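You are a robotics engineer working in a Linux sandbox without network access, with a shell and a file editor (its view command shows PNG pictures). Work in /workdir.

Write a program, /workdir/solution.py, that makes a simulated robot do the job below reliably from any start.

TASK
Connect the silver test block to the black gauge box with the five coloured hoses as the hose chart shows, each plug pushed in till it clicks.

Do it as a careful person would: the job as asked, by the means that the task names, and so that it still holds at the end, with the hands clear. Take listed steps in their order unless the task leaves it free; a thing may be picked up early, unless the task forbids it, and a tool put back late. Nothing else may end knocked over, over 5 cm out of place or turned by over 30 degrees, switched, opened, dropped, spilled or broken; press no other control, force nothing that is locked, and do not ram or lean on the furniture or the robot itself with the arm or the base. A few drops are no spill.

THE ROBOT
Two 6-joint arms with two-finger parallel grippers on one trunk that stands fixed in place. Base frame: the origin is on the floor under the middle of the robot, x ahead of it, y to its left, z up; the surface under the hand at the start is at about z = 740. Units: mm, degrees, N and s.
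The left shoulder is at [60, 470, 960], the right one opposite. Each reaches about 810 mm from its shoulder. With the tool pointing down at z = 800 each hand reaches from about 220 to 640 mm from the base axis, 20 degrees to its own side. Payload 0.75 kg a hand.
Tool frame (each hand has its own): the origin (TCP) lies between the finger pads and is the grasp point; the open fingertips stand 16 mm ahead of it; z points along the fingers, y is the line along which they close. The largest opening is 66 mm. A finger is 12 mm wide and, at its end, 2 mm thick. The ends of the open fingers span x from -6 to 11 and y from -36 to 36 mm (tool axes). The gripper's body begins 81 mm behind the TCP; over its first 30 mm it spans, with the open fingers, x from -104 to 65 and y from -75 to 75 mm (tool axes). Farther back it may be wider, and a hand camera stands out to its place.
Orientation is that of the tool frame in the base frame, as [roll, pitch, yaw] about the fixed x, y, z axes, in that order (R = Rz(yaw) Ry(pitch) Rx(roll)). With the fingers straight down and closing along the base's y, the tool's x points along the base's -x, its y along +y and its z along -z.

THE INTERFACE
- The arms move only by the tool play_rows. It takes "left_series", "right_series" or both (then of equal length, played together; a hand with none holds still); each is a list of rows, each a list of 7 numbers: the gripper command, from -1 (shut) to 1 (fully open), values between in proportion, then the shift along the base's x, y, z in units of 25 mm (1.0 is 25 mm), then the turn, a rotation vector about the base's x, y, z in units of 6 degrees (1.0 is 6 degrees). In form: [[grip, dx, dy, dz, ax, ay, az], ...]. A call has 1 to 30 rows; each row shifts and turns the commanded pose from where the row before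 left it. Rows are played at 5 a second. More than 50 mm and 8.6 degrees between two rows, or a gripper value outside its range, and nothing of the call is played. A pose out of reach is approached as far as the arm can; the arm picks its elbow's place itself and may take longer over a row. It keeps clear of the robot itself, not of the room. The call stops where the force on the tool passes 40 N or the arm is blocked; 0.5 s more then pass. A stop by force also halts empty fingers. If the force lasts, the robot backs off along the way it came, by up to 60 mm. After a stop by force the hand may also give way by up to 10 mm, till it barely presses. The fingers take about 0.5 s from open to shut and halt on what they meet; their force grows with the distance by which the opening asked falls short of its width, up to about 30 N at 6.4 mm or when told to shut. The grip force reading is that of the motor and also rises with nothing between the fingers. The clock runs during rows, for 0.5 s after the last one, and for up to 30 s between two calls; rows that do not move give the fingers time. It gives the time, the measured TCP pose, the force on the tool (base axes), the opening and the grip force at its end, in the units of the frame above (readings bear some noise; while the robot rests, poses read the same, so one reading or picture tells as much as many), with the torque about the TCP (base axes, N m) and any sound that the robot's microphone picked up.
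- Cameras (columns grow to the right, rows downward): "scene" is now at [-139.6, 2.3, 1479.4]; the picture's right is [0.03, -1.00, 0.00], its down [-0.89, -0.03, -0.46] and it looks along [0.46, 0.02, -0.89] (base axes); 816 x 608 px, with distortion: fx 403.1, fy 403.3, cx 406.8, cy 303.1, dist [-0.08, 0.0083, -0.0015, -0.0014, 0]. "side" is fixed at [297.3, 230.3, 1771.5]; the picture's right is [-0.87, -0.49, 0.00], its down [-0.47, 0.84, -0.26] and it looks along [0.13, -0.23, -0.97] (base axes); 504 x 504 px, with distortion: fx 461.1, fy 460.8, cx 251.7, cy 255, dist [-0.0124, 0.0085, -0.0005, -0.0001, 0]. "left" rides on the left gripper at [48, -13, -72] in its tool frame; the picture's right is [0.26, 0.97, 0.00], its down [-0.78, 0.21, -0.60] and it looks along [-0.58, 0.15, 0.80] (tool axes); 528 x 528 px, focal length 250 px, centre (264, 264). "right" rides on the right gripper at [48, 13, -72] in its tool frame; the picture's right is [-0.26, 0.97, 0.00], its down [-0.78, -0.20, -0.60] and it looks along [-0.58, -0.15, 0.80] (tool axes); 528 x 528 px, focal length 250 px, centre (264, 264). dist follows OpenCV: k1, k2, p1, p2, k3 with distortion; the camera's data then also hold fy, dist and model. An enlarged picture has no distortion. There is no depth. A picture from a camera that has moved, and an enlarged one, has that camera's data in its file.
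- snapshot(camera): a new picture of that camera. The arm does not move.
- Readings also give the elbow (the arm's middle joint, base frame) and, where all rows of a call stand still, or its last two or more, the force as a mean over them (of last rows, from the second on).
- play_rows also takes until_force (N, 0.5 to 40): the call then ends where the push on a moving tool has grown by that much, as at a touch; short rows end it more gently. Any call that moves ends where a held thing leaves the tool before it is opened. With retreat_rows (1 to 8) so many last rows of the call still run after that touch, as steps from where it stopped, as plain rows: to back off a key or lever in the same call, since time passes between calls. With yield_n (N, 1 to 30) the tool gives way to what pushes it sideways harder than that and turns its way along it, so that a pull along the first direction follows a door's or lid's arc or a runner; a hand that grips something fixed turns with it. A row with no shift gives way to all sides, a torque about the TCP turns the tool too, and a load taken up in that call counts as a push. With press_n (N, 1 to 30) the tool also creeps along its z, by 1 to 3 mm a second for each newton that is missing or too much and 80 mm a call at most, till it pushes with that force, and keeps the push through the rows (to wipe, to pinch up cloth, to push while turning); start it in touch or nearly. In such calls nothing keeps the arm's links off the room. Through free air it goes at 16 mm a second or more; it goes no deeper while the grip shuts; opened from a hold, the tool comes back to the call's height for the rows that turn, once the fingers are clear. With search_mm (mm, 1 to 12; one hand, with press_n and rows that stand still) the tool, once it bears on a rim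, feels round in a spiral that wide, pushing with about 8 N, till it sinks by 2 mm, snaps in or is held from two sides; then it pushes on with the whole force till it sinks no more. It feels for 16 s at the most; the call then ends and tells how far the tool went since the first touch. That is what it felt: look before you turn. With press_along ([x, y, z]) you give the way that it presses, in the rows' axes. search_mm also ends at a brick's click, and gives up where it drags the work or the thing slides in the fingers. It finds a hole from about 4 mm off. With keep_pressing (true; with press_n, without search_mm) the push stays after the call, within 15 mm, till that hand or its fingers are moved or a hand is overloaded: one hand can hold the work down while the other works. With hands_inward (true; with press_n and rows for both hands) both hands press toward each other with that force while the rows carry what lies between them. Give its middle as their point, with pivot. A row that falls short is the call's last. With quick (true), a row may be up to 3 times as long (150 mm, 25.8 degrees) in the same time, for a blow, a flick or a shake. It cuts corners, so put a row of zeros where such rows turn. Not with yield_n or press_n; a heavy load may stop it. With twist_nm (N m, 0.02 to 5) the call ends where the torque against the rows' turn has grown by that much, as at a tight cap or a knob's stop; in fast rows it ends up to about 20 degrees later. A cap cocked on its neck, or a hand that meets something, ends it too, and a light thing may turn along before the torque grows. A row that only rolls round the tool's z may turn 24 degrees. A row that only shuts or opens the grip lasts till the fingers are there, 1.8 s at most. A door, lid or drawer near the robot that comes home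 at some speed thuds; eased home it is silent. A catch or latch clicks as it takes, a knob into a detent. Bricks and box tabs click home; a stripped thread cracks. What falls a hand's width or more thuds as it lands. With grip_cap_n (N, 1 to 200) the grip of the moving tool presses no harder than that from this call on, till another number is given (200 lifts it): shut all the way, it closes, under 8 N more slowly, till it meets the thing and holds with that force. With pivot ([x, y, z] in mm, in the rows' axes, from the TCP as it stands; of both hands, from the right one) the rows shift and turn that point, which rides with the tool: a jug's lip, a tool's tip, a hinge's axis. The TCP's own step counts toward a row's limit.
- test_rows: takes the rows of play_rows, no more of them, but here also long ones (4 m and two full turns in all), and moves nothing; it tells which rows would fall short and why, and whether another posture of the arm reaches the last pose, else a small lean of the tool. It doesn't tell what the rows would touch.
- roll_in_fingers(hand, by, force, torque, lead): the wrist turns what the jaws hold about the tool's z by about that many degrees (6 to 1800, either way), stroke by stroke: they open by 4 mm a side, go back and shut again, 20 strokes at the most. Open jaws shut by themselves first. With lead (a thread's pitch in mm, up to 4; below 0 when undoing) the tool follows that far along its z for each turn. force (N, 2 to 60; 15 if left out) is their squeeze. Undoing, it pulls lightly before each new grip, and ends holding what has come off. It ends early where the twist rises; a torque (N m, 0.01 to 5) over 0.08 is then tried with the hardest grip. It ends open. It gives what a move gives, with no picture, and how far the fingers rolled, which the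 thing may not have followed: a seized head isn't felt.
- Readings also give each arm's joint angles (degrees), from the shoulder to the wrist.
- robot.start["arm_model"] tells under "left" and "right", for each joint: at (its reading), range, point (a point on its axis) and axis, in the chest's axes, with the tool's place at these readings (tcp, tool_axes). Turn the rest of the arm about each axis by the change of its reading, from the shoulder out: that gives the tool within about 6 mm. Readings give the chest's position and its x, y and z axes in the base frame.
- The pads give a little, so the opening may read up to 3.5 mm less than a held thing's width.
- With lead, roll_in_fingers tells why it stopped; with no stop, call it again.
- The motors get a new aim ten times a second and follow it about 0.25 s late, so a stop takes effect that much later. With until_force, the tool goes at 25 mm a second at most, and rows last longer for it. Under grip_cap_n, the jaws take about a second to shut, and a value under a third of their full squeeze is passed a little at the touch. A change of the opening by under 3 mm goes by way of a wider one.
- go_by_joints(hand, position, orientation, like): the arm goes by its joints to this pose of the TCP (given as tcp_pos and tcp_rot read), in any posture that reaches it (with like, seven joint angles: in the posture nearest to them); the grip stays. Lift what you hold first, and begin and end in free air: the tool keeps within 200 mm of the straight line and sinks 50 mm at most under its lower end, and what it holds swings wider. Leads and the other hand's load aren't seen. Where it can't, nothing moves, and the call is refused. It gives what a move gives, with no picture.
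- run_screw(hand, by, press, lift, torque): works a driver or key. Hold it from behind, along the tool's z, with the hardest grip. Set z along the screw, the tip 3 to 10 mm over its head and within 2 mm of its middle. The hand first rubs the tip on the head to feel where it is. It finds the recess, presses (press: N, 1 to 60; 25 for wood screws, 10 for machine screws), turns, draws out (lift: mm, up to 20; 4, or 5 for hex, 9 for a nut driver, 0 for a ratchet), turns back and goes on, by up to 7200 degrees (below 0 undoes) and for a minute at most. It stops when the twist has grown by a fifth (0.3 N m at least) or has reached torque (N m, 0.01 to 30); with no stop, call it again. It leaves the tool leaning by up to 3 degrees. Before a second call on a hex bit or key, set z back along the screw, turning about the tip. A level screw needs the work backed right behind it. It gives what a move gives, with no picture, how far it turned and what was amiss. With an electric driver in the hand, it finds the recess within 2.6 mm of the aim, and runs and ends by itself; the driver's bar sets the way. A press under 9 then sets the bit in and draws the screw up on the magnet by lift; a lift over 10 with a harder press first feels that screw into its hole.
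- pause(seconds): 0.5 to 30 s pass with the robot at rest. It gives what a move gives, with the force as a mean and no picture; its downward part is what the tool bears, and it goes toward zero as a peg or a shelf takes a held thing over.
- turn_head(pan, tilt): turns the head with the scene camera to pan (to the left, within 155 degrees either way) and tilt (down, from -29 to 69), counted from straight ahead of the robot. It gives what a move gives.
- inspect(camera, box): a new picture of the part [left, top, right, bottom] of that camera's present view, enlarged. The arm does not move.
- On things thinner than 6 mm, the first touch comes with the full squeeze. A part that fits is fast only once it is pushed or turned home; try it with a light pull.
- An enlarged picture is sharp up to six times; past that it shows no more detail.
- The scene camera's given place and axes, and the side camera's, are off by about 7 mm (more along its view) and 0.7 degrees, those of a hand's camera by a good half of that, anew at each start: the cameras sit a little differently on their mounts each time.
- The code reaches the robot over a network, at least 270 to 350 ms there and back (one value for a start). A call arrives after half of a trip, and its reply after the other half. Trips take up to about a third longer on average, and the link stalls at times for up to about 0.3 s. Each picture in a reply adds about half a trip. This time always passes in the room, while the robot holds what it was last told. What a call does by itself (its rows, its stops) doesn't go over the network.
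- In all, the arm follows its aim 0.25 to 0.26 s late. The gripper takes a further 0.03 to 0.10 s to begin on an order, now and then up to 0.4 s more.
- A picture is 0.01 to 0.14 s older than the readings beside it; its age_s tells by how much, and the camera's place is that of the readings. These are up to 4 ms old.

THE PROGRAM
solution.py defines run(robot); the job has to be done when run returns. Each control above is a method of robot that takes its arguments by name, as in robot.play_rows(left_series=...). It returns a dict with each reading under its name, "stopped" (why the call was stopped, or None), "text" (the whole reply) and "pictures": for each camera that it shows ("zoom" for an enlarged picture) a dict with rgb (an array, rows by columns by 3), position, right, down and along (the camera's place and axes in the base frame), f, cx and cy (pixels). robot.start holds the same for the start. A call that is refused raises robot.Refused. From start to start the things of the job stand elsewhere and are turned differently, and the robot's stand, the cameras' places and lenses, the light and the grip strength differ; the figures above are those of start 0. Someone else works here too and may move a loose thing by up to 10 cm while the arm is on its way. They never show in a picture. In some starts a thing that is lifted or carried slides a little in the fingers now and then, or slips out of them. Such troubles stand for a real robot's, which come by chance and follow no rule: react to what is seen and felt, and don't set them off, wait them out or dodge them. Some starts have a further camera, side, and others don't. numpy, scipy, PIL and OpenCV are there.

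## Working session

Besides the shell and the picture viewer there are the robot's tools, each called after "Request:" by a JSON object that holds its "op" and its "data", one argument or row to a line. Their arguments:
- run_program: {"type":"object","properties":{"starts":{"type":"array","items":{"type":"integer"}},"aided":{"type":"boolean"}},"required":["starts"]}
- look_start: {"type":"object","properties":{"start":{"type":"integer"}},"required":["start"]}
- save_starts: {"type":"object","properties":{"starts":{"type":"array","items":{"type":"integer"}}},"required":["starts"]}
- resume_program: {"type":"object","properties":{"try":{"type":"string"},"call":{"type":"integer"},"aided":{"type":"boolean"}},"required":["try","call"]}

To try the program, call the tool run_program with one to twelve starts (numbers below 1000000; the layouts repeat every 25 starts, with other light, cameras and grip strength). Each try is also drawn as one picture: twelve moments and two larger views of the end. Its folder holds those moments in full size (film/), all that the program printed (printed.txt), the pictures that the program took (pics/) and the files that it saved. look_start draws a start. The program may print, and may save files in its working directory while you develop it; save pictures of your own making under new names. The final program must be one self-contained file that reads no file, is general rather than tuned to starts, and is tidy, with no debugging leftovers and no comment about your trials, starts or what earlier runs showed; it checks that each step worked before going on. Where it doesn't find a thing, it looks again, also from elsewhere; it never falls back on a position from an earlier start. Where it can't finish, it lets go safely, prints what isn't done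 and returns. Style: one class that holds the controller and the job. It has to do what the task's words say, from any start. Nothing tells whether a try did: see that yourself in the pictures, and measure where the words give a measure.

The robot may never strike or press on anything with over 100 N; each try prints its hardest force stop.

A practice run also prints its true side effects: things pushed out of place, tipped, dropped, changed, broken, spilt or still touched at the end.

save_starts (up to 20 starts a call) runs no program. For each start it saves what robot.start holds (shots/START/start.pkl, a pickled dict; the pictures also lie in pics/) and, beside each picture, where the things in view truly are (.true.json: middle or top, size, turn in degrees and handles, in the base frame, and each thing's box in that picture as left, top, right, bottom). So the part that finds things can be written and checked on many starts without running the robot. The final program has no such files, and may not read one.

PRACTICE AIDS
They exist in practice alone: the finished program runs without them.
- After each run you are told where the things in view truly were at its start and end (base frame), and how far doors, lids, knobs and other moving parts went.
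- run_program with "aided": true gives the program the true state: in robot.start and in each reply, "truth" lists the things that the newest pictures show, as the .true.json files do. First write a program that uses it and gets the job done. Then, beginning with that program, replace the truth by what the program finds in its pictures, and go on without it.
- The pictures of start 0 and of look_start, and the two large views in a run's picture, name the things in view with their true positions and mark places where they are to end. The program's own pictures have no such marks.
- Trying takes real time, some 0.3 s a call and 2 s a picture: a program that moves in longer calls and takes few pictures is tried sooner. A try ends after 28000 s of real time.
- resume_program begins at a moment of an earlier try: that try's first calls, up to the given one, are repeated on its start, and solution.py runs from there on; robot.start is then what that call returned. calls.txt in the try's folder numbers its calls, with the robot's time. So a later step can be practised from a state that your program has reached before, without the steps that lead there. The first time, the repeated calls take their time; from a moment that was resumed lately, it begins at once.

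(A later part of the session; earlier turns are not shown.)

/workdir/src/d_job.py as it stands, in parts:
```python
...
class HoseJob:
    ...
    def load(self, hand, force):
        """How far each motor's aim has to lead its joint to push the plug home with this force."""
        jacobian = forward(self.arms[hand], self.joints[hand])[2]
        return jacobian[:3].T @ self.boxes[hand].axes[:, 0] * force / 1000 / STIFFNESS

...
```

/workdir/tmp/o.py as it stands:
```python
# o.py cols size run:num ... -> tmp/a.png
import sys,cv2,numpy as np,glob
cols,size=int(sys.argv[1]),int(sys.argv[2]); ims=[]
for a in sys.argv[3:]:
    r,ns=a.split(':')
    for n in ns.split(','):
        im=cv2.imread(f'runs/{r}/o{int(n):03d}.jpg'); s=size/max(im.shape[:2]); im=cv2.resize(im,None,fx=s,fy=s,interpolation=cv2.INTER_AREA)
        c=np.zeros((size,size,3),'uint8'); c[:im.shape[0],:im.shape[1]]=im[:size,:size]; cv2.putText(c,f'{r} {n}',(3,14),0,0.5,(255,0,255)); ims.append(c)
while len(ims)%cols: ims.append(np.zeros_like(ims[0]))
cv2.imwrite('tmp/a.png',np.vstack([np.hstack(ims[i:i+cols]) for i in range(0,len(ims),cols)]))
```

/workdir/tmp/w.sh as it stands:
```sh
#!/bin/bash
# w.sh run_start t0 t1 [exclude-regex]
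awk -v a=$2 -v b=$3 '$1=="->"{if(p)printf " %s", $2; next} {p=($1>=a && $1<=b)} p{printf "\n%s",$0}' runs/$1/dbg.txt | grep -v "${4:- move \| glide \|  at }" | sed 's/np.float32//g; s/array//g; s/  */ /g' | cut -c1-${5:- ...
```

View /workdir/tmp/a.png

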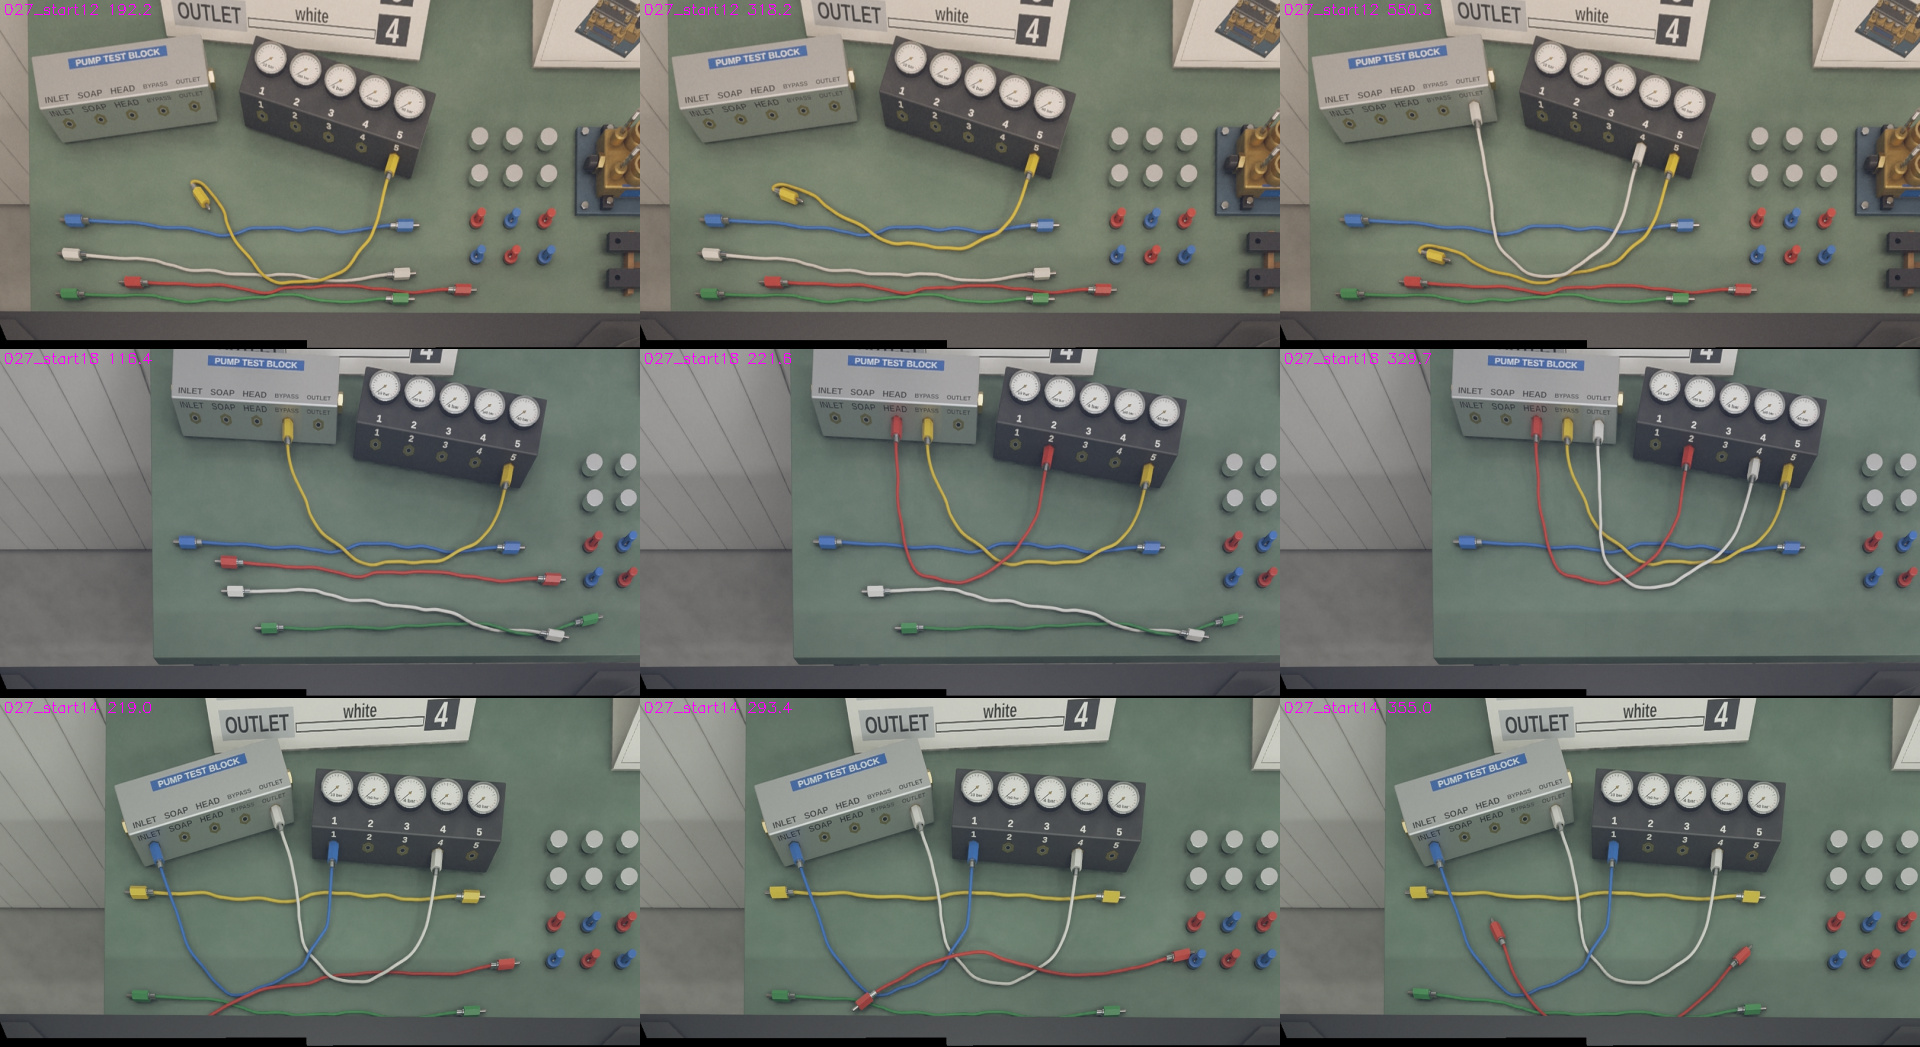

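```bash
cd /workdir; tmp/w.sh 027_start18 221 258 'order\|box\|glide\|  at' 170; ls runs/027_start18/film | head -20; grep -A1 '^2[34].\.. \(lying right\|held\)' runs/027_start18/dbg.txt | grep -o 'o[0-9]*$' | tr -d 'o' | sed 's/^0*//' | paste -sd, > tmp/l.txt; python3 tmp/o.py 3 500 027_start18:$(cat tmp/l.txt)
```

```text
221.6 move left [300 470 980] err [ 3.4 -3.7 21.9] [ 0.63 -1.77 -0.21]
221.6 move right [ 300 -470 980] err [ 2.8 5.2 17.1] [ 0.21 -1.91 -0.38]
221.6 hose blue 565 {'red', 'yellow'} [('left', ([423., 223.]), 90.0, (1.39), set()), ('right', ([ 413., -325.]), -90.0, (1.39), set())]
221.6 hose green 563 {'white'} [('left', ([277., 85.]), 90.0, (1.4), set()), ('right', ([ 293., -456.]), -80.0, (1.33), set())]
221.6 hose white 594 {'green'} [('left', ([340., 142.]), 90.0, (1.35), set()), ('right', ([ 266., -399.]), -100.0, (1.22), set())]
221.6 ==== connect white
230.3 move left [344.78 126.69 823.5 ] err [ -0.88 4.81 -11.8 ] [ 1.4 0.45 -0.19]
230.3 move right [ 269.08 -422.98 823.5 ] err [-1.78 -4.82 -3.4 ] [-0.65 0.95 0.46]
230.3 spot left [(([ 2.22, 15.31]), 90.0, (1.16), (1.0))]
230.3 lying left [345.99 134.15 752.24] [-1.01 -7.85 3.74] yaw 88.18 rel [23.24 -2.62 54.79] 22.52 q 0.67 o043
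230.3 spot right [(([-12.08, 10.98]), -105.0, (0.79), (0.5))]
230.3 lying right [ 258.3 -408.45 750.43] [1.3 3.55 1.93] yaw -104.87 rel [ 44.31 -11.36 56.65] 23.93 q 0.71 o044
230.3 grasp left 0 0 [22.0, 28.0]
230.3 grasp right 0 0 [22.0, 28.0]
235.2 move left [345.55 120.22 782.17] err [ 0.15 1.58 -0.47] [-0.01 0. 0.02]
235.2 move right [ 261.09 -397.95 781.61] err [-0.19 0.65 0.79] [-0.05 0.01 -0.53]
235.2 lying left [347.65 133.09 752.43] [ 1.67 -1.06 0.19] yaw 88.15 rel [ 3.05 -1.28 31.46] 23.97 q 0.71 o045
235.2 lying right [ 257.26 -410.81 749.31] [-1.04 -2.36 -1.12] yaw -104.99 rel [-0.93 -1.08 35.85] 21.49 q 0.69 o046
235.2 grasp left 0 0 [22.0, 28.0]
235.2 grasp right 0 0 [22.0, 28.0]
239.9 move left [347.52 129.05 762.71] err [ 0.08 -0.65 0.09] [ 0.15 0.26 -0.02]
239.9 move right [ 258.06 -407.81 759.91] err [-0.96 -1.89 0.19] [-0.18 0.14 0.25]
239.9 lying left [347.53 132.27 751.89] [-0.12 -0.82 -0.54] yaw 88.11 rel [ 1.6 -0.42 11.72] 24.09 q 0.65 o047
239.9 lying right [ 258.84 -412.99 749.32] [ 1.58 -2.18 0.01] yaw -105.19 rel [ 2.38 1.97 10.58] 22.12 q 0.76 o048
245.0 move left [346.9 113.72 806.82] err [-0. -0.22 -0.72] [0.3 0.08 0.25]
245.0 move right [ 260.83 -395.62 805.1 ] err [3.47 3.82 2.3 ] [ 0.05 -0.59 -0.38]
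245.0 held left [ 1.48 0.6 11.39] pitch 23.81 yaw 0.37 q 0.68 gap 16.00 o049
245.0 held right [ 2.1 -0.4 9.6] pitch 21.31 yaw -0.18 q 0.63 gap 16.00 o050
253.9 HEARD thud call 168
256.8 move left [510.41 -9.12 825. ] err [-3.21 -0.58 -6.8 ] [ 0.4 2.68 -1.17]
256.8 move right [ 451.5 -250.91 825. ] err [-2.4 -3.89 -8.6 ] [-0.23 2.06 0.04]
00_0s.png
01_26s.png
02_54s.png
03_77s.png
04_99s.png
05_132s.png
06_165s.png
07_206s.png
08_257s.png
09_319s.png
10_397s.png
11_467s.png
```

View /workdir/tmp/a.png

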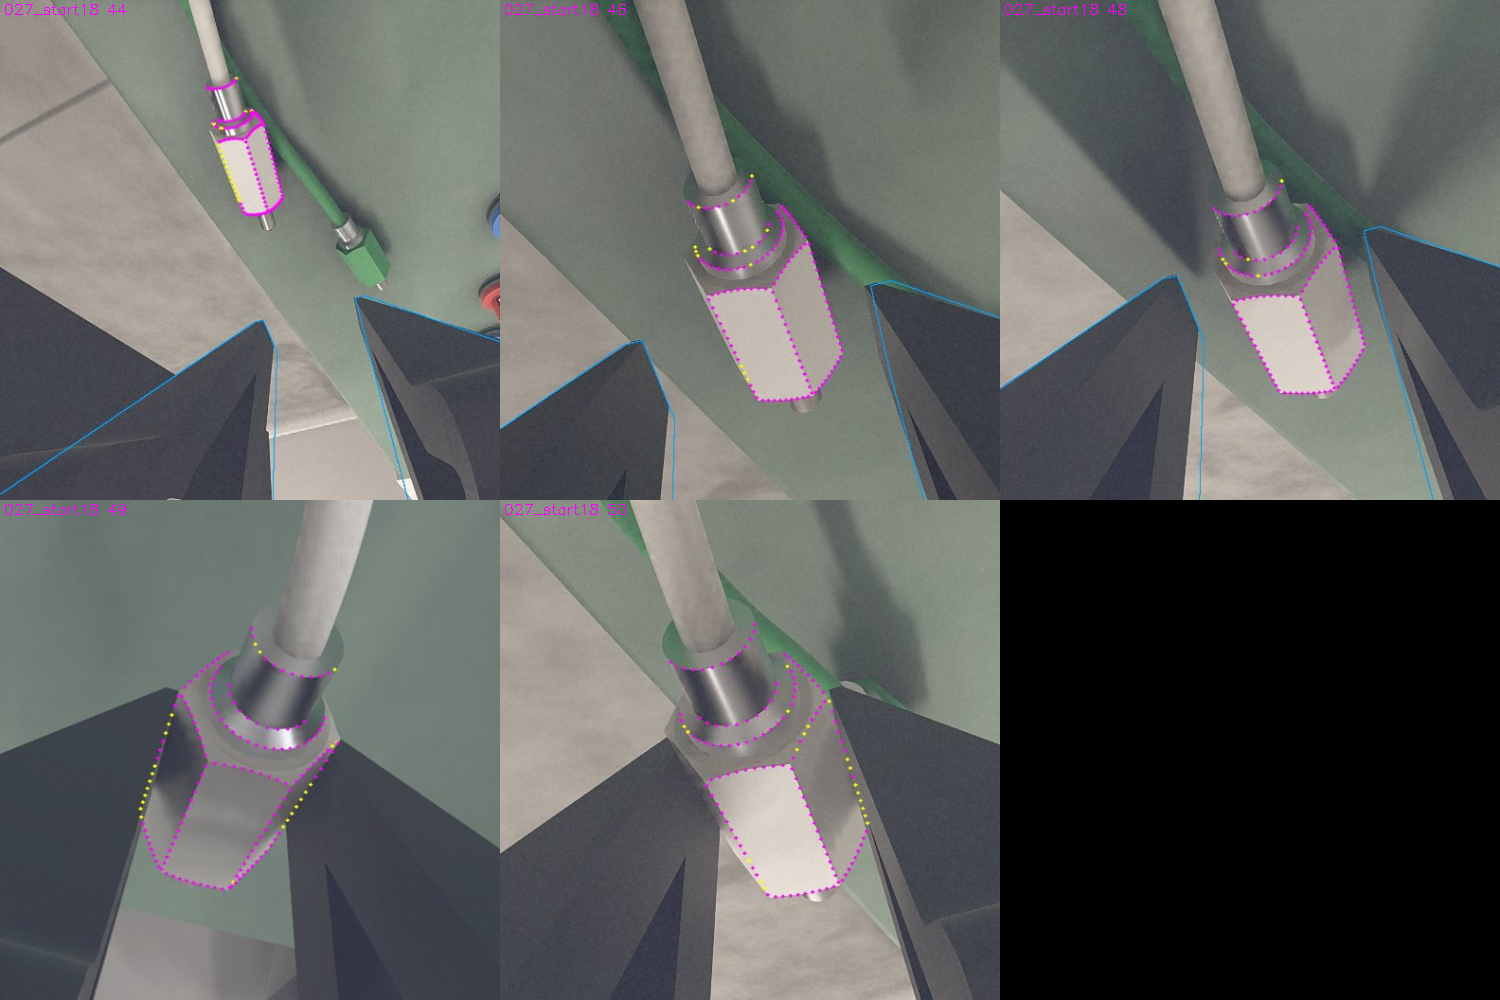

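```bash
cd /workdir; grep -H 'STOPPED\|thud\|pop' runs/027_start*/dbg.txt | grep -v 'slide\|press' | sed 's/runs.027_//; s/.dbg.txt//' | cut -c1-200; for a in "14 219 247" "14 293 342" "15 363 390" "22 250 278" "23 518 545"; do set -- $a; echo; echo "== $1"; tmp/w.sh 027_start$1 $2 $3 'order\|box\|glide\|  at\|move\|lying\|grasp\|spot' 190 | awk '/hose/{a[$3]=$0;next} /====/{print a[$4]} {print}'; done
```

```text
start14:332.2 STOPPED stopped in row 29 (left hand): the force on the tool passed its limit at 40 N (the readings are from after the stop); the commanded pose is now the measured one
start14:579.1 STOPPED stopped in row 8 (left hand): the force on the tool passed its limit at 40 N (the readings are from after the stop); the commanded pose is now the measured one
start15:387.6 STOPPED stopped in row 1 (left hand): the force on the tool passed its limit at 40 N (the readings are from after the stop); the commanded pose is now the measured one
start15:479.3 STOPPED stopped in row 1 (right hand): the force on the tool passed its limit at 48 N (the readings are from after the stop); the commanded pose is now the measured one
start15:500.4 STOPPED stopped in row 1 (right hand): the force on the tool passed its limit at 44 N (the readings are from after the stop); the commanded pose is now the measured one
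start17:310.4 STOPPED stopped in row 3 (right hand): the force on the tool passed its limit at 48 N (the readings are from after the stop); the commanded pose is now the measured one
start17:315.7 STOPPED stopped in row 1 (right hand): the force on the tool passed its limit at 40 N (the readings are from after the stop); the commanded pose is now the measured one
start18:253.9 HEARD thud call 168
start21:141.8 HEARD thud call 97
start22:275.4 STOPPED stopped in row 3 (right hand): the force on the tool passed its limit at 48 N (the readings are from after the stop); the commanded pose is now the measured one
start23:542.9 STOPPED stopped in row 3 (right hand): the force on the tool passed its limit at 40 N (the readings are from after the stop); the commanded pose is now the measured one

== 14

219.0 hose yellow 550 {'blue', 'white'} [('left', ([420., 307.]), 90.0, (1.25), set()), ('right', ([ 413., -258.]), -95.0, (1.24), set())]
219.0 ==== connect yellow
236.4 test_rows: left hand would fall short: row 1 (row 1: joint 6 at its end (1 is at the shoulder); short by 4.0 mm and 7.0 degrees; another posture of the arm reaches the last pose)
236.4 MISSED ['left']

== 14

293.4 hose red 575 set() [('left', ([236., 160.]), 130.0, (1.4), set()), ('right', ([ 315., -374.]), -85.0, (1.38), set())]
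293.4 ==== connect red
301.7 test_rows: left hand would fall short: row 1 (row 1: joint 6 at its end (1 is at the shoulder); short by 119.0 mm and 10.0 degrees; another posture of the arm reaches the last pose)
301.7 test_rows: left hand would fall short: row 1 (row 1: joint 6 at its end (1 is at the shoulder); short by 87.0 mm and 8.0 degrees; another posture of the arm reaches the last pose)
307.8 test_rows: left hand would fall short: row 1 (row 1: joint 6 at its end (1 is at the shoulder); short by 18.0 mm and 10.0 degrees; another posture of the arm reaches the last pose)
312.5 test_rows: left hand would fall short: row 1 (row 1: joint 6 at its end (1 is at the shoulder); short by 6.0 mm and 10.0 degrees; another posture of the arm reaches the last pose)
312.5 test_rows: left hand would fall short: row 1 (row 1: joint 6 at its end (1 is at the shoulder); short by 4.0 mm and 1.0 degrees; another posture of the arm reaches the last pose)
321.6 held left [-1.53 0.54 11.05] pitch 20.40 yaw 0.12 q 0.82 gap 15.20 o060
321.6 held right [ 2.72 -0.48 10.54] pitch 22.01 yaw -0.64 q 0.72 gap 16.00 o061
332.2 STOPPED stopped in row 29 (left hand): the force on the tool passed its limit at 40 N (the readings are from after the stop); the commanded pose is now the measured one
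332.2 LAY left [344.45 157.89 748.5 ] 0.00
340.7 LAY right [ 320.02 -222.81 748.5 ] 0.00

== 15

363.9 hose red 589 {'green', 'white', 'yellow'} [('right', ([ 327., -323.]), -90.0, (1.4), set()), ('left', ([337., 230.]), 90.0, (1.39), set())]
363.9 ==== connect red
387.6 STOPPED stopped in row 1 (left hand): the force on the tool passed its limit at 40 N (the readings are from after the stop); the commanded pose is now the measured one
389.6 held right [ 1.47 -0.57 10.34] pitch 20.02 yaw -1.29 q 0.66 gap 15.90 o085
389.6 held left [-0.05 0.35 14.82] pitch 21.90 yaw -0.01 q 0.71 gap 15.60 o086

== 22

250.7 hose red 566 {'blue', 'yellow'} [('right', ([ 459., -321.]), -80.0, (1.36), set()), ('left', ([379., 226.]), 115.0, (1.33), set())]
250.7 ==== connect red
275.4 STOPPED stopped in row 3 (right hand): the force on the tool passed its limit at 48 N (the readings are from after the stop); the commanded pose is now the measured one

== 23

518.2 hose blue 566 {'yellow', 'white', 'green'} [('left', ([428., 218.]), 90.0, (1.4), set()), ('right', ([ 419., -337.]), -90.0, (1.38), set())]
518.2 ==== connect blue
542.9 STOPPED stopped in row 3 (right hand): the force on the tool passed its limit at 40 N (the readings are from after the stop); the commanded pose is now the measured one
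```

```bash
cd /workdir; cat > tmp/lg.py <<'E'
import sys,pickle,numpy as np
np.set_printoptions(precision=1,suppress=True,linewidth=200)
_,L=pickle.load(open(f'runs/{sys.argv[1]}/log.pkl','rb')); a,b=map(float,sys.argv[2:4]); hs=sys.argv[4].split(',') if len(sys.argv)>4 else ('left','right')
for i,(n,kw,r) in enumerate(L):
    if n in('play_rows','pause') and a<=r.get('t',-1)<=b:
        print(i+1,r['t'],len(next(iter(kw.values()))) if n=='play_rows' else '',*[f"{h[0].upper()}{'*' if h+'_series' in kw else ' '}{np.array(r[h+'_tcp_pos'])} F{np.array(r[h+'_ft_force'])} g{r[h+'_finger_gap']}" for h in hs],(r['stopped'] or '')[:34],r.get('heard') or '')
E
python3 tmp/lg.py 027_start15 375 392; echo;  python3 tmp/lg.py 027_start22 262 280; echo;  python3 tmp/lg.py 027_start23 530 548; echo; python3 tmp/lg.py 027_start17 285 320; echo;  python3 tmp/lg.py 027_start15 470 502 right; echo;  python3 tmp/lg.py 027_start14 318 342
```

```text
280 375.6 6 L*[333.3 208.  776.2] F[ 1.8 -2.9  3. ] g27.8 R*[ 333.6 -305.7  778.5] F[-6.2 -4.5  3.9] g28.1  
285 379.9 6 L*[334.  218.3 759.4] F[ 1.9 -6.4  9.8] g27.8 R*[ 332.5 -314.3  756.9] F[1.2 3.9 5.9] g28.1  
289 383.2 3 L*[334.4 218.1 759.4] F[-11.4   9.2  14.2] g28.5 R [ 332.5 -314.3  756.8] F[0.8 3.2 8.9] g27.8  
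292 385.7 3 L*[334.7 218.  759.1] F[-13.6   8.3  20.2] g28.8 R [ 332.6 -314.3  756.8] F[2.1 3.4 8.1] g27.8  
294 387.6 1 L*[335.2 218.1 759.4] F[ 7.3 -6.9  3.6] g26.0 R*[ 329.9 -314.1  756.6] F[-2.4  3.2  7.9] g15.9 stopped in row 1 (left hand): the  
295 389.6 6 L*[334.1 204.3 801.8] F[-1.9  2.8 -6.8] g15.6 R*[ 330.1 -300.1  799.5] F[-0.3 -2.1 -7.5] g15.9  

165 264.1 7 L*[369.8 215.6 776.6] F[-4.7  5.6  3.9] g27.8 R*[ 435.8 -296.1  780.4] F[ 1.8 -0.3  3.9] g27.8  
170 268.9 7 L*[370.  226.4 754.8] F[-1.7 -1.   8.1] g27.8 R*[ 451.6 -296.3  767.3] F[-20.6  -6.5  17.5] g28.8  
174 272.6 4 L [370.3 226.4 754.7] F[-0.7 -1.4  6.5] g27.8 R*[ 452.  -296.3  767. ] F[-22.8  -4.1  31.5] g29.3  
177 275.4 3 L [369.8 226.5 755.2] F[-1.8  0.   3.4] g28.1 R*[ 452.1 -296.2  767.8] F[-1.7 -1.4 -0.2] g29.3 stopped in row 3 (right hand): the 
179 277.6 1 L*[369.9 226.2 755.1] F[ 0.9 -1.5  0.6] g13.9 R*[ 451.9 -296.1  767.7] F[-1.3 -1.6  1.6] g15.6  
180 279.6 6 L*[380.8 207.5 805.5] F[-0.5  1.8 -6.4] g13.9 R*[ 447.6 -281.7  807.5] F[ 0.3 -0.8 -7. ] g15.6  

353 531.6 6 L*[426.2 193.  778.8] F[-5.8  6.1  2.2] g27.9 R*[ 409.2 -326.1  779.7] F[3.3 2.4 4.1] g27.9  
358 536.3 6 L*[422.7 200.2 758.7] F[ 0.9 -2.7  2.4] g27.9 R*[ 417.  -334.1  762. ] F[-15.2  -3.9  17.2] g29.0  
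362 540.0 3 L [422.3 200.9 757.9] F[ 0.2 -1.2  3.4] g27.9 R*[ 417.8 -334.1  761.8] F[-19.2  -7.7  26.5] g29.6  
365 542.9 3 L [422.2 201.2 757.7] F[ 0.9 -0.2 -1.1] g27.5 R*[ 418.6 -334.   762.8] F[-6.3  0.2  8.2] g32.1 stopped in row 3 (right hand): the 
367 545.0 1 L*[422.2 201.2 757.9] F[-1.7  1.   1.7] g14.1 R*[ 418.3 -334.1  762.7] F[ 2.8  1.4 -0.8] g16.0  
368 547.1 6 L*[426.3 181.1 808.5] F[ 0.   1.9 -6.7] g14.1 R*[ 416.  -322.   804.8] F[-1.5 -2.  -8. ] g15.8  

169 295.1 30 L*[399.6 282.3 798.9] F[-0.9 -0.7  3.3] g27.8 R*[ 364.1 -258.   796. ] F[ 1.   1.2 -2.6] g27.8  
170 301.8 29 L*[398.  277.  783.1] F[-0.3 -0.4  4.1] g27.8 R*[ 368.7 -262.   773.5] F[-9.2 -3.5 11.4] g27.0  
175 306.8 7 L*[405.4 280.8 761.9] F[-6.7  5.4  3.7] g27.8 R*[ 367.5 -260.9  763. ] F[ -0.3 -15.4  19.7] g29.2  
179 310.4 5 L [406.4 280.3 761.7] F[-3.4  3.5  0.1] g27.8 R*[ 369.2 -260.7  763.3] F[ 1.7 -0.2  3.4] g32.2 stopped in row 3 (right hand): the 
182 313.5 5 L [406.7 280.  761.9] F[-2.4  2.4 -0.3] g27.8 R*[ 369.  -259.1  762.7] F[-10.4 -19.7  31.8] g29.0  
184 315.7 1 L*[406.8 280.  762. ] F[-1.4  1.7  0. ] g27.8 R*[ 369.8 -259.2  763. ] F[-0.8  0.6 -0.3] g29.0 stopped in row 1 (right hand): the 
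185 317.7 6 L*[398.  260.7 810. ] F[-2.1  1.2 -5.8] g27.8 R*[ 367.9 -287.   808.8] F[ 6.   3.2 -5.7] g28.8  

351 473.1 14 R*[ 357.  -199.8  815.2] F[0.9 1.7 4.3] g27.8  
354 475.9 6 R*[ 357.8 -192.   782. ] F[1.9 1.  4.1] g21.9  
355 478.4 8 R*[ 360.2 -194.4  758.3] F[-19.4 -16.6  30.2] g23.7  
356 479.3 1 R*[ 365.4 -193.4  758.8] F[4.9 3.4 5. ] g23.0 stopped in row 1 (right hand): the 
357 480.3 1 R*[ 365.2 -193.3  759.1] F[7.  6.  0.3] g27.1  
358 482.3 6 R*[ 350.1 -185.6  811.7] F[ 0.3 -1.6 -7.6] g28.1  
359 485.8 13 R*[ 300.1 -465.8  986.6] F[ 1.9  1.7 -5.9] g28.1  
363 494.2 14 R*[ 355.2 -199.5  815.4] F[1.5 1.3 4.4] g28.1  
366 497.0 6 R*[ 353.3 -191.6  779. ] F[1.2 1.1 2.7] g22.1  
367 499.4 8 R*[ 359.1 -192.8  758.3] F[-14.8 -13.8  26.8] g23.2  
368 500.4 1 R*[ 358.2 -191.6  757.5] F[ 0.6 -0.4  1.7] g5.8 stopped in row 1 (right hand): the 

223 319.6 1 L*[242.1 166.5 761.2] F[-1.6  1.6  2.3] g15.2 R*[ 321.8 -359.3  761.5] F[-2.  -3.3  5.7] g16.0  
224 321.6 6 L*[253.3 154.  806. ] F[-1.6  1.1 -5.4] g15.2 R*[ 320.3 -342.6  807.2] F[-1.2 -2.1 -7.7] g16.0  
227 325.8 30 L*[263.1 152.6 907.5] F[-1.4  1.7 -6.2] g15.2 R*[ 292.  -342.3  920.7] F[ 0.5  1.  -6.4] g16.0  
228 332.2 29 L*[397.2 148.4 759.2] F[  9.1 -11.3   1.7] g15.2 R*[ 380.3 -208.5  764.2] F[ 5.5  6.6 -7.1] g16.0 stopped in row 29 (left hand): the 
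229 335.1 10 L*[343.4 158.4 838.3] F[ 8.7 -9.5 -3.4] g15.2 R [ 378.9 -209.2  765.5] F[ 5.8  5.6 -7. ] g16.0  
230 337.5 8 L*[341.3 160.9 761. ] F[ 0.2 -1.5  3.2] g15.2 R [ 378.6 -209.4  765.8] F[ 4.7  4.8 -6.4] g16.0  
231 338.7 1 L*[341.7 161.  760.2] F[ 1.4 -2.7  3. ] g28.4 R [ 378.5 -209.5  766. ] F[ 4.6  4.5 -5.9] g16.0  
232 340.7 6 L*[340.  140.5 813.2] F[-0.6  2.5 -5.2] g28.4 R [ 378.5 -209.6  766.1] F[ 4.4  4.1 -4.9] g16.0  
```

```bash
cd /workdir; python3 - <<'E'
import pickle,numpy as np,glob
_,L=pickle.load(open('runs/027_start14/log.pkl','rb'))
n,kw,r=L[226]; print({k:v for k,v in r.items() if k not in('truth','pics')})
print(np.cumsum(np.array(kw['left_series'])[:,1:4]*25,0).round()[[3,5,7,9,11,15,29]])
print(L[223][2]['left_tcp_pos'],L[223][2]['left_joint angles'])
E
grep -n 'call 22[4-8]\|^22[4-8]' runs/027_start14/calls.txt | cut -c1-250; ls runs/027_start14 | grep -v '^o'
```

```text
{'stopped': None, 't': 325.8, 'left_tcp_pos': [263.1, 152.6, 907.5], 'left_tcp_rot': [164.4, 23.9, -55.6], 'left_ft_force': [-1.4, 1.7, -6.2], 'left_moment': [-0.18, -0.21, 0.02], 'left_finger_gap': 15.2, 'left_grip_force': 30.8, 'left_joint angles': [50.3, 25.3, 0.0, 88.7, 13.4, 91.0, 175.3], 'left_elbow': [175.9, 330.0, 1205.9], 'left hand out of reach, approached as far as the arm can': 'row 7 (row 7: joint 6 at its end (1 is at the shoulder); short by 13.0 mm and 1.0 degrees)', 'right_tcp_pos': [292.0, -342.3, 920.7], 'right_tcp_rot': [179.5, 23.7, 103.9], 'right_ft_force': [0.5, 1.0, -6.4], 'right_moment': [0.15, -0.13, 0.07], 'right_finger_gap': 16.0, 'right_grip_force': 31.4, 'right_joint angles': [44.2, -3.7, 0.0, 125.9, -21.8, 71.2, 129.6], 'right_elbow': [88.9, -442.0, 1263.0], "left joints allow a turn about the tool's z of": [350.0, 0.0], "right joints allow a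 turn about the tool's z of": [40.0, -300.0], 'chest position': [-0.0, 0.1, 960.0], 'chest axes': [[1.0, 0.0, 0.0], [0.0, 1.0, 0.0], [0.0, 0.0, 1.0]], 'head pan, tilt': [0.1, 52.0]}
[[  4.   1.  59.]
 [  5.   2.  91.]
 [  4.   2. 145.]
 [  3.   3. 198.]
 [  3.   3. 210.]
 [  4.   1. 195.]
 [  6.   3. 186.]]
[253.3, 154.0, 806.0] [51.3, 34.4, 0.0, 95.3, 14.0, 75.7, 172.7]
224:224 321.6 s play_rows
225:225 322.0 s inspect
226:226 322.8 s inspect
227:227 325.8 s play_rows
228:228 332.2 s play_rows
calls.txt
dbg.txt
film
film.png
kept.pkl
log.pkl
pics
printed.txt
solution.py
```

```bash
cd /workdir; python3 - <<'E'
import pickle,numpy as np,glob
keys={}
for d in sorted(glob.glob('runs/02[467]_*')):
    try: _,L=pickle.load(open(d+'/log.pkl','rb'))
    except Exception: continue
    for i,(n,kw,r) in enumerate(L):
        for k,v in r.items():
            keys[k]=keys.get(k,0)+1
            if 'reach' in k and n=='play_rows': print(d[5:],i+1,r['t'],len(next(iter(kw.values()))),k[:5],v[:130],r[k.split()[0]+'_tcp_pos'])
print({k:v for k,v in keys.items() if v<3000})
E
```

```text
024_start2 370 517.7 6 left  row 5 (row 5: the arm would meet the robot's body; short by 3.0 mm and 0.0 degrees) [221.4, 361.1, 762.6]
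024_start4 72 100.8 7 right row 5 (row 5: the arm can't take that pose from this posture; short by 5.0 mm and 0.0 degrees) [424.9, 78.2, 789.6]
024_start8 354 484.7 6 right row 5 (row 5: the arm would meet the robot's body; short by 5.0 mm and 0.0 degrees) [238.3, -84.6, 757.7]
026_start10 87 122.3 6 right row 5 (row 5: the arm would meet the robot's body; short by 4.0 mm and 1.0 degrees) [259.5, -345.2, 767.3]
027_start14 200 301.7 20 left  row 15 (row 15: joint 6 at its end (1 is at the shoulder); short by 3.0 mm and 1.0 degrees) [264.4, 198.9, 886.2]
027_start14 213 312.5 7 left  row 6 (row 6: joint 6 at its end (1 is at the shoulder); short by 4.0 mm and 1.0 degrees) [244.7, 167.4, 764.8]
027_start14 227 325.8 30 left  row 7 (row 7: joint 6 at its end (1 is at the shoulder); short by 13.0 mm and 1.0 degrees) [263.1, 152.6, 907.5]
027_start14 324 471.1 6 left  row 5 (row 5: the arm would meet the robot's body; short by 10.0 mm and 1.0 degrees) [254.9, 298.4, 764.3]
027_start15 203 274.4 6 left  row 5 (row 5: the arm would meet the robot's body; short by 5.0 mm and 0.0 degrees) [223.1, 194.1, 764.1]
027_start17 398 647.2 6 left  row 5 (row 5: the arm would meet the robot's body; short by 4.0 mm and 1.0 degrees) [246.1, 367.5, 766.6]
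027_start21 150 233.7 22 left  row 21 (row 21: joint 2 at its end (1 is at the shoulder); short by 17.0 mm and 0.0 degrees) [411.5, 33.6, 823.8]
027_start21 175 248.9 6 right row 5 (row 5: the arm would meet the robot's body; short by 5.0 mm and 2.0 degrees) [248.9, -497.8, 764.5]
027_start21 207 273.2 30 left  row 11 (row 11: the arm is stretched; short by 8.0 mm and 0.0 degrees) [323.0, -7.5, 1014.4]
027_start21 208 275.8 11 left  row 7 (row 7: the arm is stretched; short by 10.0 mm and 0.0 degrees) [410.5, -6.5, 910.6]
027_start22 251 385.9 6 right row 5 (row 5: the arm would meet the robot's body; short by 4.0 mm and 1.0 degrees) [236.9, -391.9, 766.5]
027_start22 361 531.5 6 right row 5 (row 5: the arm would meet the robot's body; short by 3.0 mm and 1.0 degrees) [238.9, -394.2, 766.0]
027_start22 368 536.4 4 left  row 3 (row 3: the arm would meet the robot's body; short by 1.0 mm and 3.0 degrees) [245.3, 143.3, 755.5]
027_start23 181 263.1 9 left  row 6 (row 6: joint 2 at its end (1 is at the shoulder); short by 9.0 mm and 0.0 degrees) [403.8, -6.7, 787.8]
027_start23 184 268.0 17 left  row 3 (row 3: the arm is stretched; short by 12.0 mm and 0.0 degrees) [391.3, 0.1, 875.1]
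027_start23 231 337.9 8 left  row 4 (row 4: the arm would meet the robot's body; short by 10.0 mm and 1.0 degrees) [218.8, 47.3, 802.2]
{'taken': 82, '2.87 times; it has an f, cx and cy of its own': 14, '2.73 times; it has an f, cx and cy of its own': 14, '1.55 times; it has an f, cx and cy of its own': 7, '1.52 times; it has an f, cx and cy of its own': 3, 'every row is in reach': 595, '4.26 times; it has an f, cx and cy of its own': 27, '3.59 times; it has an f, cx and cy of its own': 32, 'left_mean force': 418, 'right_mean force': 418, '4.06 times; it has an f, cx and cy of its own': 31, '3.83 times; it has an f, cx and cy of its own': 43, '3.03 times; it has an f, cx and cy of its own': 14, '3.52 times; it has an f, cx and cy of its own': 30, '4.16 times; it has an f, cx and cy of its own': 15, '4.55 times; it has an f, cx and cy of its own': 15, '3.16 times; it has an f, cx and cy of its own': 17, '4.12 times; it has an f, cx and cy of its own': 32, 'heard': 214, '4.84 times; it has an f, cx and cy of its own': 4, '3.22 times; it has an f, cx and cy of its own': 20, '3.94 times; it has an f, cx and cy of its own': 29, '4.36 times; it has an f, cx and cy of its own': 12, '4.71 times; it has an f, cx and cy of its own': 8, '1.54 times; it has an f, cx and cy of its own': 9, '1.42 times; it has an f, cx and cy of its own': 5, '4.29 times; it has an f, cx and cy of its own': 14, '4.03 times; it has an f, cx and cy of its own': 26, '3.18 times; it has an f, cx and cy of its own': 26, '3.85 times; it has an f, cx and cy of its own': 34, '5.18 times; it has an f, cx and cy of its own': 6, '2.89 times; it has an f, cx and cy of its own': 14, '3.62 times; it has an f, cx and cy of its own': 38, '4.00 times; it has an f, cx and cy of its own': 33, '4.93 times; it has an f, cx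 and cy of its own': 10, '1.58 times; it has an f, cx and cy of its own': 3, '1.43 times; it has an f, cx and cy of its own': 6, '1.00 times; it has an f, cx and cy of its own': 6, '3.69 times; it has an f, cx and cy of its own': 28, '3.26 times; it has an f, cx and cy of its own': 7, '3.80 times; it has an f, cx and cy of its own': 28, '5.28 times; it has an f, cx and cy of its own': 3, '1.53 times; it has an f, cx and cy of its own': 14, '4.22 times; it has an f, cx and cy of its own': 18, '4.09 times; it has an f, cx and cy of its own': 30, '4.51 times; it has an f, cx and cy of its own': 12, '5.13 times; it has an f, cx and cy of its own': 5, '3.91 times; it has an f, cx and cy of its own': 34, '1.48 times; it has an f, cx and cy of its own': 6, '1.45 times; it has an f, cx and cy of its own': 11, '4.33 times; it has an f, cx and cy of its own': 18, '3.12 times; it has an f, cx and cy of its own': 18, '4.80 times; it has an f, cx and cy of its own': 7, '3.72 times; it has an f, cx and cy of its own': 23, '2.90 times; it has an f, cx and cy of its own': 27, '2.76 times; it has an f, cx and cy of its own': 18, '1.39 times; it has an f, cx and cy of its own': 8, '3.77 times; it has an f, cx and cy of its own': 25, '3.36 times; it has an f, cx and cy of its own': 14, '3.97 times; it has an f, cx and cy of its own': 32, '4.40 times; it has an f, cx and cy of its own': 6, '4.98 times; it has an f, cx and cy of its own': 12, '3.43 times; it has an f, cx and cy of its own': 25, '4.67 times; it has an f, cx and cy of its own': 6, '1.46 times; it has an f, cx and cy of its own': 10, '3.74 times; it has an f, cx and cy of its own': 35, '3.24 times; it has an f, cx and cy of its own': 16, '4.59 times; it has an f, cx and cy of its own': 10, '1.44 times; it has an f, cx and cy of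 its own': 4, '3.11 times; it has an f, cx and cy of its own': 21, '4.19 times; it has an f, cx and cy of its own': 17, '3.41 times; it has an f, cx and cy of its own': 20, '1.49 times; it has an f, cx and cy of its own': 6, '3.47 times; it has an f, cx and cy of its own': 18, '5.08 times; it has an f, cx and cy of its own': 5, '2.74 times; it has an f, cx and cy of its own': 6, '2.60 times; it has an f, cx and cy of its own': 7, '1.65 times; it has an f, cx and cy of its own': 2, '1.63 times; it has an f, cx and cy of its own': 5, '3.05 times; it has an f, cx and cy of its own': 13, '3.09 times; it has an f, cx and cy of its own': 13, '3.32 times; it has an f, cx and cy of its own': 11, '3.64 times; it has an f, cx and cy of its own': 21, '4.76 times; it has an f, cx and cy of its own': 10, '3.28 times; it has an f, cx and cy of its own': 27, '4.89 times; it has an f, cx and cy of its own': 11, '1.57 times; it has an f, cx and cy of its own': 3, '1.67 times; it has an f, cx and cy of its own': 3, '3.20 times; it has an f, cx and cy of its own': 16, '1.56 times; it has an f, cx and cy of its own': 5, '2.80 times; it has an f, cx and cy of its own': 5, '2.67 times; it has an f, cx and cy of its own': 14, '1.60 times; it has an f, cx and cy of its own': 6, '1.68 times; it has an f, cx and cy of its own': 5, '3.67 times; it has an f, cx and cy of its own': 21, '3.50 times; it has an f, cx and cy of its own': 31, '3.54 times; it has an f, cx and cy of its own': 18, '1.69 times; it has an f, cx and cy of its own': 3, '1.51 times; it has an f, cx and cy of its own': 7, '4.63 times; it has an f, cx and cy of its own': 7, '5.33 times; it has an f, cx and cy of its own': 2, '3.38 times; it has an f, cx and cy of its own': 17, '5.03 times; it has an f, cx and cy of its own': 12, '1.64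 times; it has an f, cx and cy of its own': 3, '1.47 times; it has an f, cx and cy of its own': 11, '3.45 times; it has an f, cx and cy of its own': 36, '4.44 times; it has an f, cx and cy of its own': 13, '3.57 times; it has an f, cx and cy of its own': 18, '2.57 times; it has an f, cx and cy of its own': 6, '2.45 times; it has an f, cx and cy of its own': 14, '1.40 times; it has an f, cx and cy of its own': 10, '1.37 times; it has an f, cx and cy of its own': 5, '1.62 times; it has an f, cx and cy of its own': 2, '4.47 times; it has an f, cx and cy of its own': 8, '3.30 times; it has an f, cx and cy of its own': 46, '3.34 times; it has an f, cx and cy of its own': 20, '1.33 times; it has an f, cx and cy of its own': 7, '1.81 times; it has an f, cx and cy of its own': 1, '1.35 times; it has an f, cx and cy of its own': 10, '1.83 times; it has an f, cx and cy of its own': 1, '1.71 times; it has an f, cx and cy of its own': 4, 'right hand would fall short': 63, 'left hand would fall short': 163, 'left hand out of reach, approached as far as the arm can': 14, '2.33 times; it has an f, cx and cy of its own': 9, '1.66 times; it has an f, cx and cy of its own': 1, '1.61 times; it has an f, cx and cy of its own': 4, '1.79 times; it has an f, cx and cy of its own': 2, '3.10 times; it has an f, cx and cy of its own': 14, '2.95 times; it has an f, cx and cy of its own': 23, '2.98 times; it has an f, cx and cy of its own': 12, 'right hand out of reach, approached as far as the arm can': 6, '1.50 times; it has an f, cx and cy of its own': 7, '1.38 times; it has an f, cx and cy of its own': 5, 'stopped in row 6 (right hand)': 1, '2.93 times; it has an f, cx and cy of its own': 17, '2.68 times; it has an f, cx and cy of its own': 4, '2.79 times; it has an f, cx and cy of its own': 3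, '5.50 times; it has an f, cx and cy of its own': 1, 'stops so far': 921, 'stopped in row 16 (right hand)': 1, '3.07 times; it has an f, cx and cy of its own': 17, '5.23 times; it has an f, cx and cy of its own': 1, '2.53 times; it has an f, cx and cy of its own': 4, '2.42 times; it has an f, cx and cy of its own': 4, '1.22 times; it has an f, cx and cy of its own': 3, '3.88 times; it has an f, cx and cy of its own': 13, '2.81 times; it has an f, cx and cy of its own': 7, '1.36 times; it has an f, cx and cy of its own': 6, '5.44 times; it has an f, cx and cy of its own': 1, '3.14 times; it has an f, cx and cy of its own': 19, '1.76 times; it has an f, cx and cy of its own': 1, '1.41 times; it has an f, cx and cy of its own': 3, '5.62 times; it has an f, cx and cy of its own': 1, 'stopped in row 4 (left hand)': 1, '5.39 times; it has an f, cx and cy of its own': 1, '2.82 times; it has an f, cx and cy of its own': 14, '2.69 times; it has an f, cx and cy of its own': 8, 'stopped in row 8 (right hand)': 1, 'stopped in row 4 (right hand)': 1, 'stopped in row 14 (right hand)': 1, 'stopped in row 7 (right hand)': 1, 'stopped in row 5 (right hand)': 3, '3.04 times; it has an f, cx and cy of its own': 15, '1.70 times; it has an f, cx and cy of its own': 1, '1.59 times; it has an f, cx and cy of its own': 2, '2.78 times; it has an f, cx and cy of its own': 18, '2.66 times; it has an f, cx and cy of its own': 13, '1.25 times; it has an f, cx and cy of its own': 3, '3.02 times; it has an f, cx and cy of its own': 12, 'stopped in row 6 (left hand)': 1, '1.08 times; it has an f, cx and cy of its own': 2, '3.00 times; it has an f, cx and cy of its own': 25, '2.85 times; it has an f, cx and cy of its own': 16, '1.30 times; it has an f, cx and cy of its own': 3, '2.65 times; it has an f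, cx and cy of its own': 3, '1.27 times; it has an f, cx and cy of its own': 5, '2.97 times; it has an f, cx and cy of its own': 15, '2.86 times; it has an f, cx and cy of its own': 18, '2.72 times; it has an f, cx and cy of its own': 19, '2.92 times; it has an f, cx and cy of its own': 10, '1.28 times; it has an f, cx and cy of its own': 7, '2.71 times; it has an f, cx and cy of its own': 2, '1.29 times; it has an f, cx and cy of its own': 3, '1.34 times; it has an f, cx and cy of its own': 2, '1.23 times; it has an f, cx and cy of its own': 5, '2.75 times; it has an f, cx and cy of its own': 3, '2.10 times; it has an f, cx and cy of its own': 1, '2.11 times; it has an f, cx and cy of its own': 1, '2.02 times; it has an f, cx and cy of its own': 1, '1.98 times; it has an f, cx and cy of its own': 1, 'stopped in row 29 (left hand)': 1, '2.18 times; it has an f, cx and cy of its own': 2, 'stopped in row 8 (left hand)': 1, 'stopped in row 1 (left hand)': 1, 'stopped in row 1 (right hand)': 3, '2.43 times; it has an f, cx and cy of its own': 1, '2.58 times; it has an f, cx and cy of its own': 7, '1.31 times; it has an f, cx and cy of its own': 2, '1.24 times; it has an f, cx and cy of its own': 2, '2.63 times; it has an f, cx and cy of its own': 10, '2.51 times; it has an f, cx and cy of its own': 10, '2.59 times; it has an f, cx and cy of its own': 1, '2.84 times; it has an f, cx and cy of its own': 5, '1.11 times; it has an f, cx and cy of its own': 1, '1.19 times; it has an f, cx and cy of its own': 4, 'stopped in row 3 (right hand)': 3, '1.15 times; it has an f, cx and cy of its own': 1, '1.13 times; it has an f, cx and cy of its own': 1, '1.10 times; it has an f, cx and cy of its own': 1, '2.52 times; it has an f, cx and cy of its own': 6, '2.40 times; it has an f, cx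 and cy of its own': 6, '1.16 times; it has an f, cx and cy of its own': 1, '1.32 times; it has an f, cx and cy of its own': 1, '1.26 times; it has an f, cx and cy of its own': 1, '2.49 times; it has an f, cx and cy of its own': 7, '2.38 times; it has an f, cx and cy of its own': 7, '1.78 times; it has an f, cx and cy of its own': 2, '1.74 times; it has an f, cx and cy of its own': 1, '1.12 times; it has an f, cx and cy of its own': 1, '2.15 times; it has an f, cx and cy of its own': 1, '2.41 times; it has an f, cx and cy of its own': 10, '2.30 times; it has an f, cx and cy of its own': 10, '1.21 times; it has an f, cx and cy of its own': 1, '2.20 times; it has an f, cx and cy of its own': 1, '2.19 times; it has an f, cx and cy of its own': 1, '2.29 times; it has an f, cx and cy of its own': 1}
```

```bash
cd /workdir
for f in runs/027_start*; do grep -B2 'BADHOLD' $f/dbg.txt | grep -v '^--' | grep 'held\|->' | paste - - | sed "s|^|${f:14} |" | tr -s ' '; done | tee tmp/bh.txt; python3 tmp/o.py 5 380 $(awk '{n=$NF; sub("o0*","",n); printf "027_start%s:%s ",$1,n}' tmp/bh.txt)
```

```text
13 244.2 held left [-0.56 0.5 13.04] pitch 19.56 yaw 0.20 q 0.32 gap 14.00	 -> o049
15 35.5 held left [-0.12 0.38 12.14] pitch -2.05 yaw 0.65 q 0.67 gap 13.80	 -> o011
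15 584.1 held right [ 3.07 -0.51 18.34] pitch 22.76 yaw 0.14 q 0.67 gap 13.80	 -> o115
16 520.9 held left [ 2.64 0.61 14.37] pitch 12.98 yaw -0.07 q 0.70 gap 14.10	 -> o099
18 351.1 held left [ 0.37 0.71 15.81] pitch -1.51 yaw 0.62 q 0.59 gap 14.10	 -> o069
21 280.4 held left [ 0.75 0.44 13.01] pitch -27.51 yaw 1.51 q 0.54 gap 14.00	 -> o055
23 101.7 held left [ 1.14 -6.55 24.38] pitch 17.11 yaw -2.12 q 0.19 gap 14.10	 -> o019
23 227.6 held right [ 0.35 -0.33 19.15] pitch -1.85 yaw -1.25 q 0.63 gap 14.10	 -> o035
23 337.9 held left [ 2.49 0.37 10.42] pitch 23.03 yaw 0.24 q 0.27 gap 14.10	 -> o050
```

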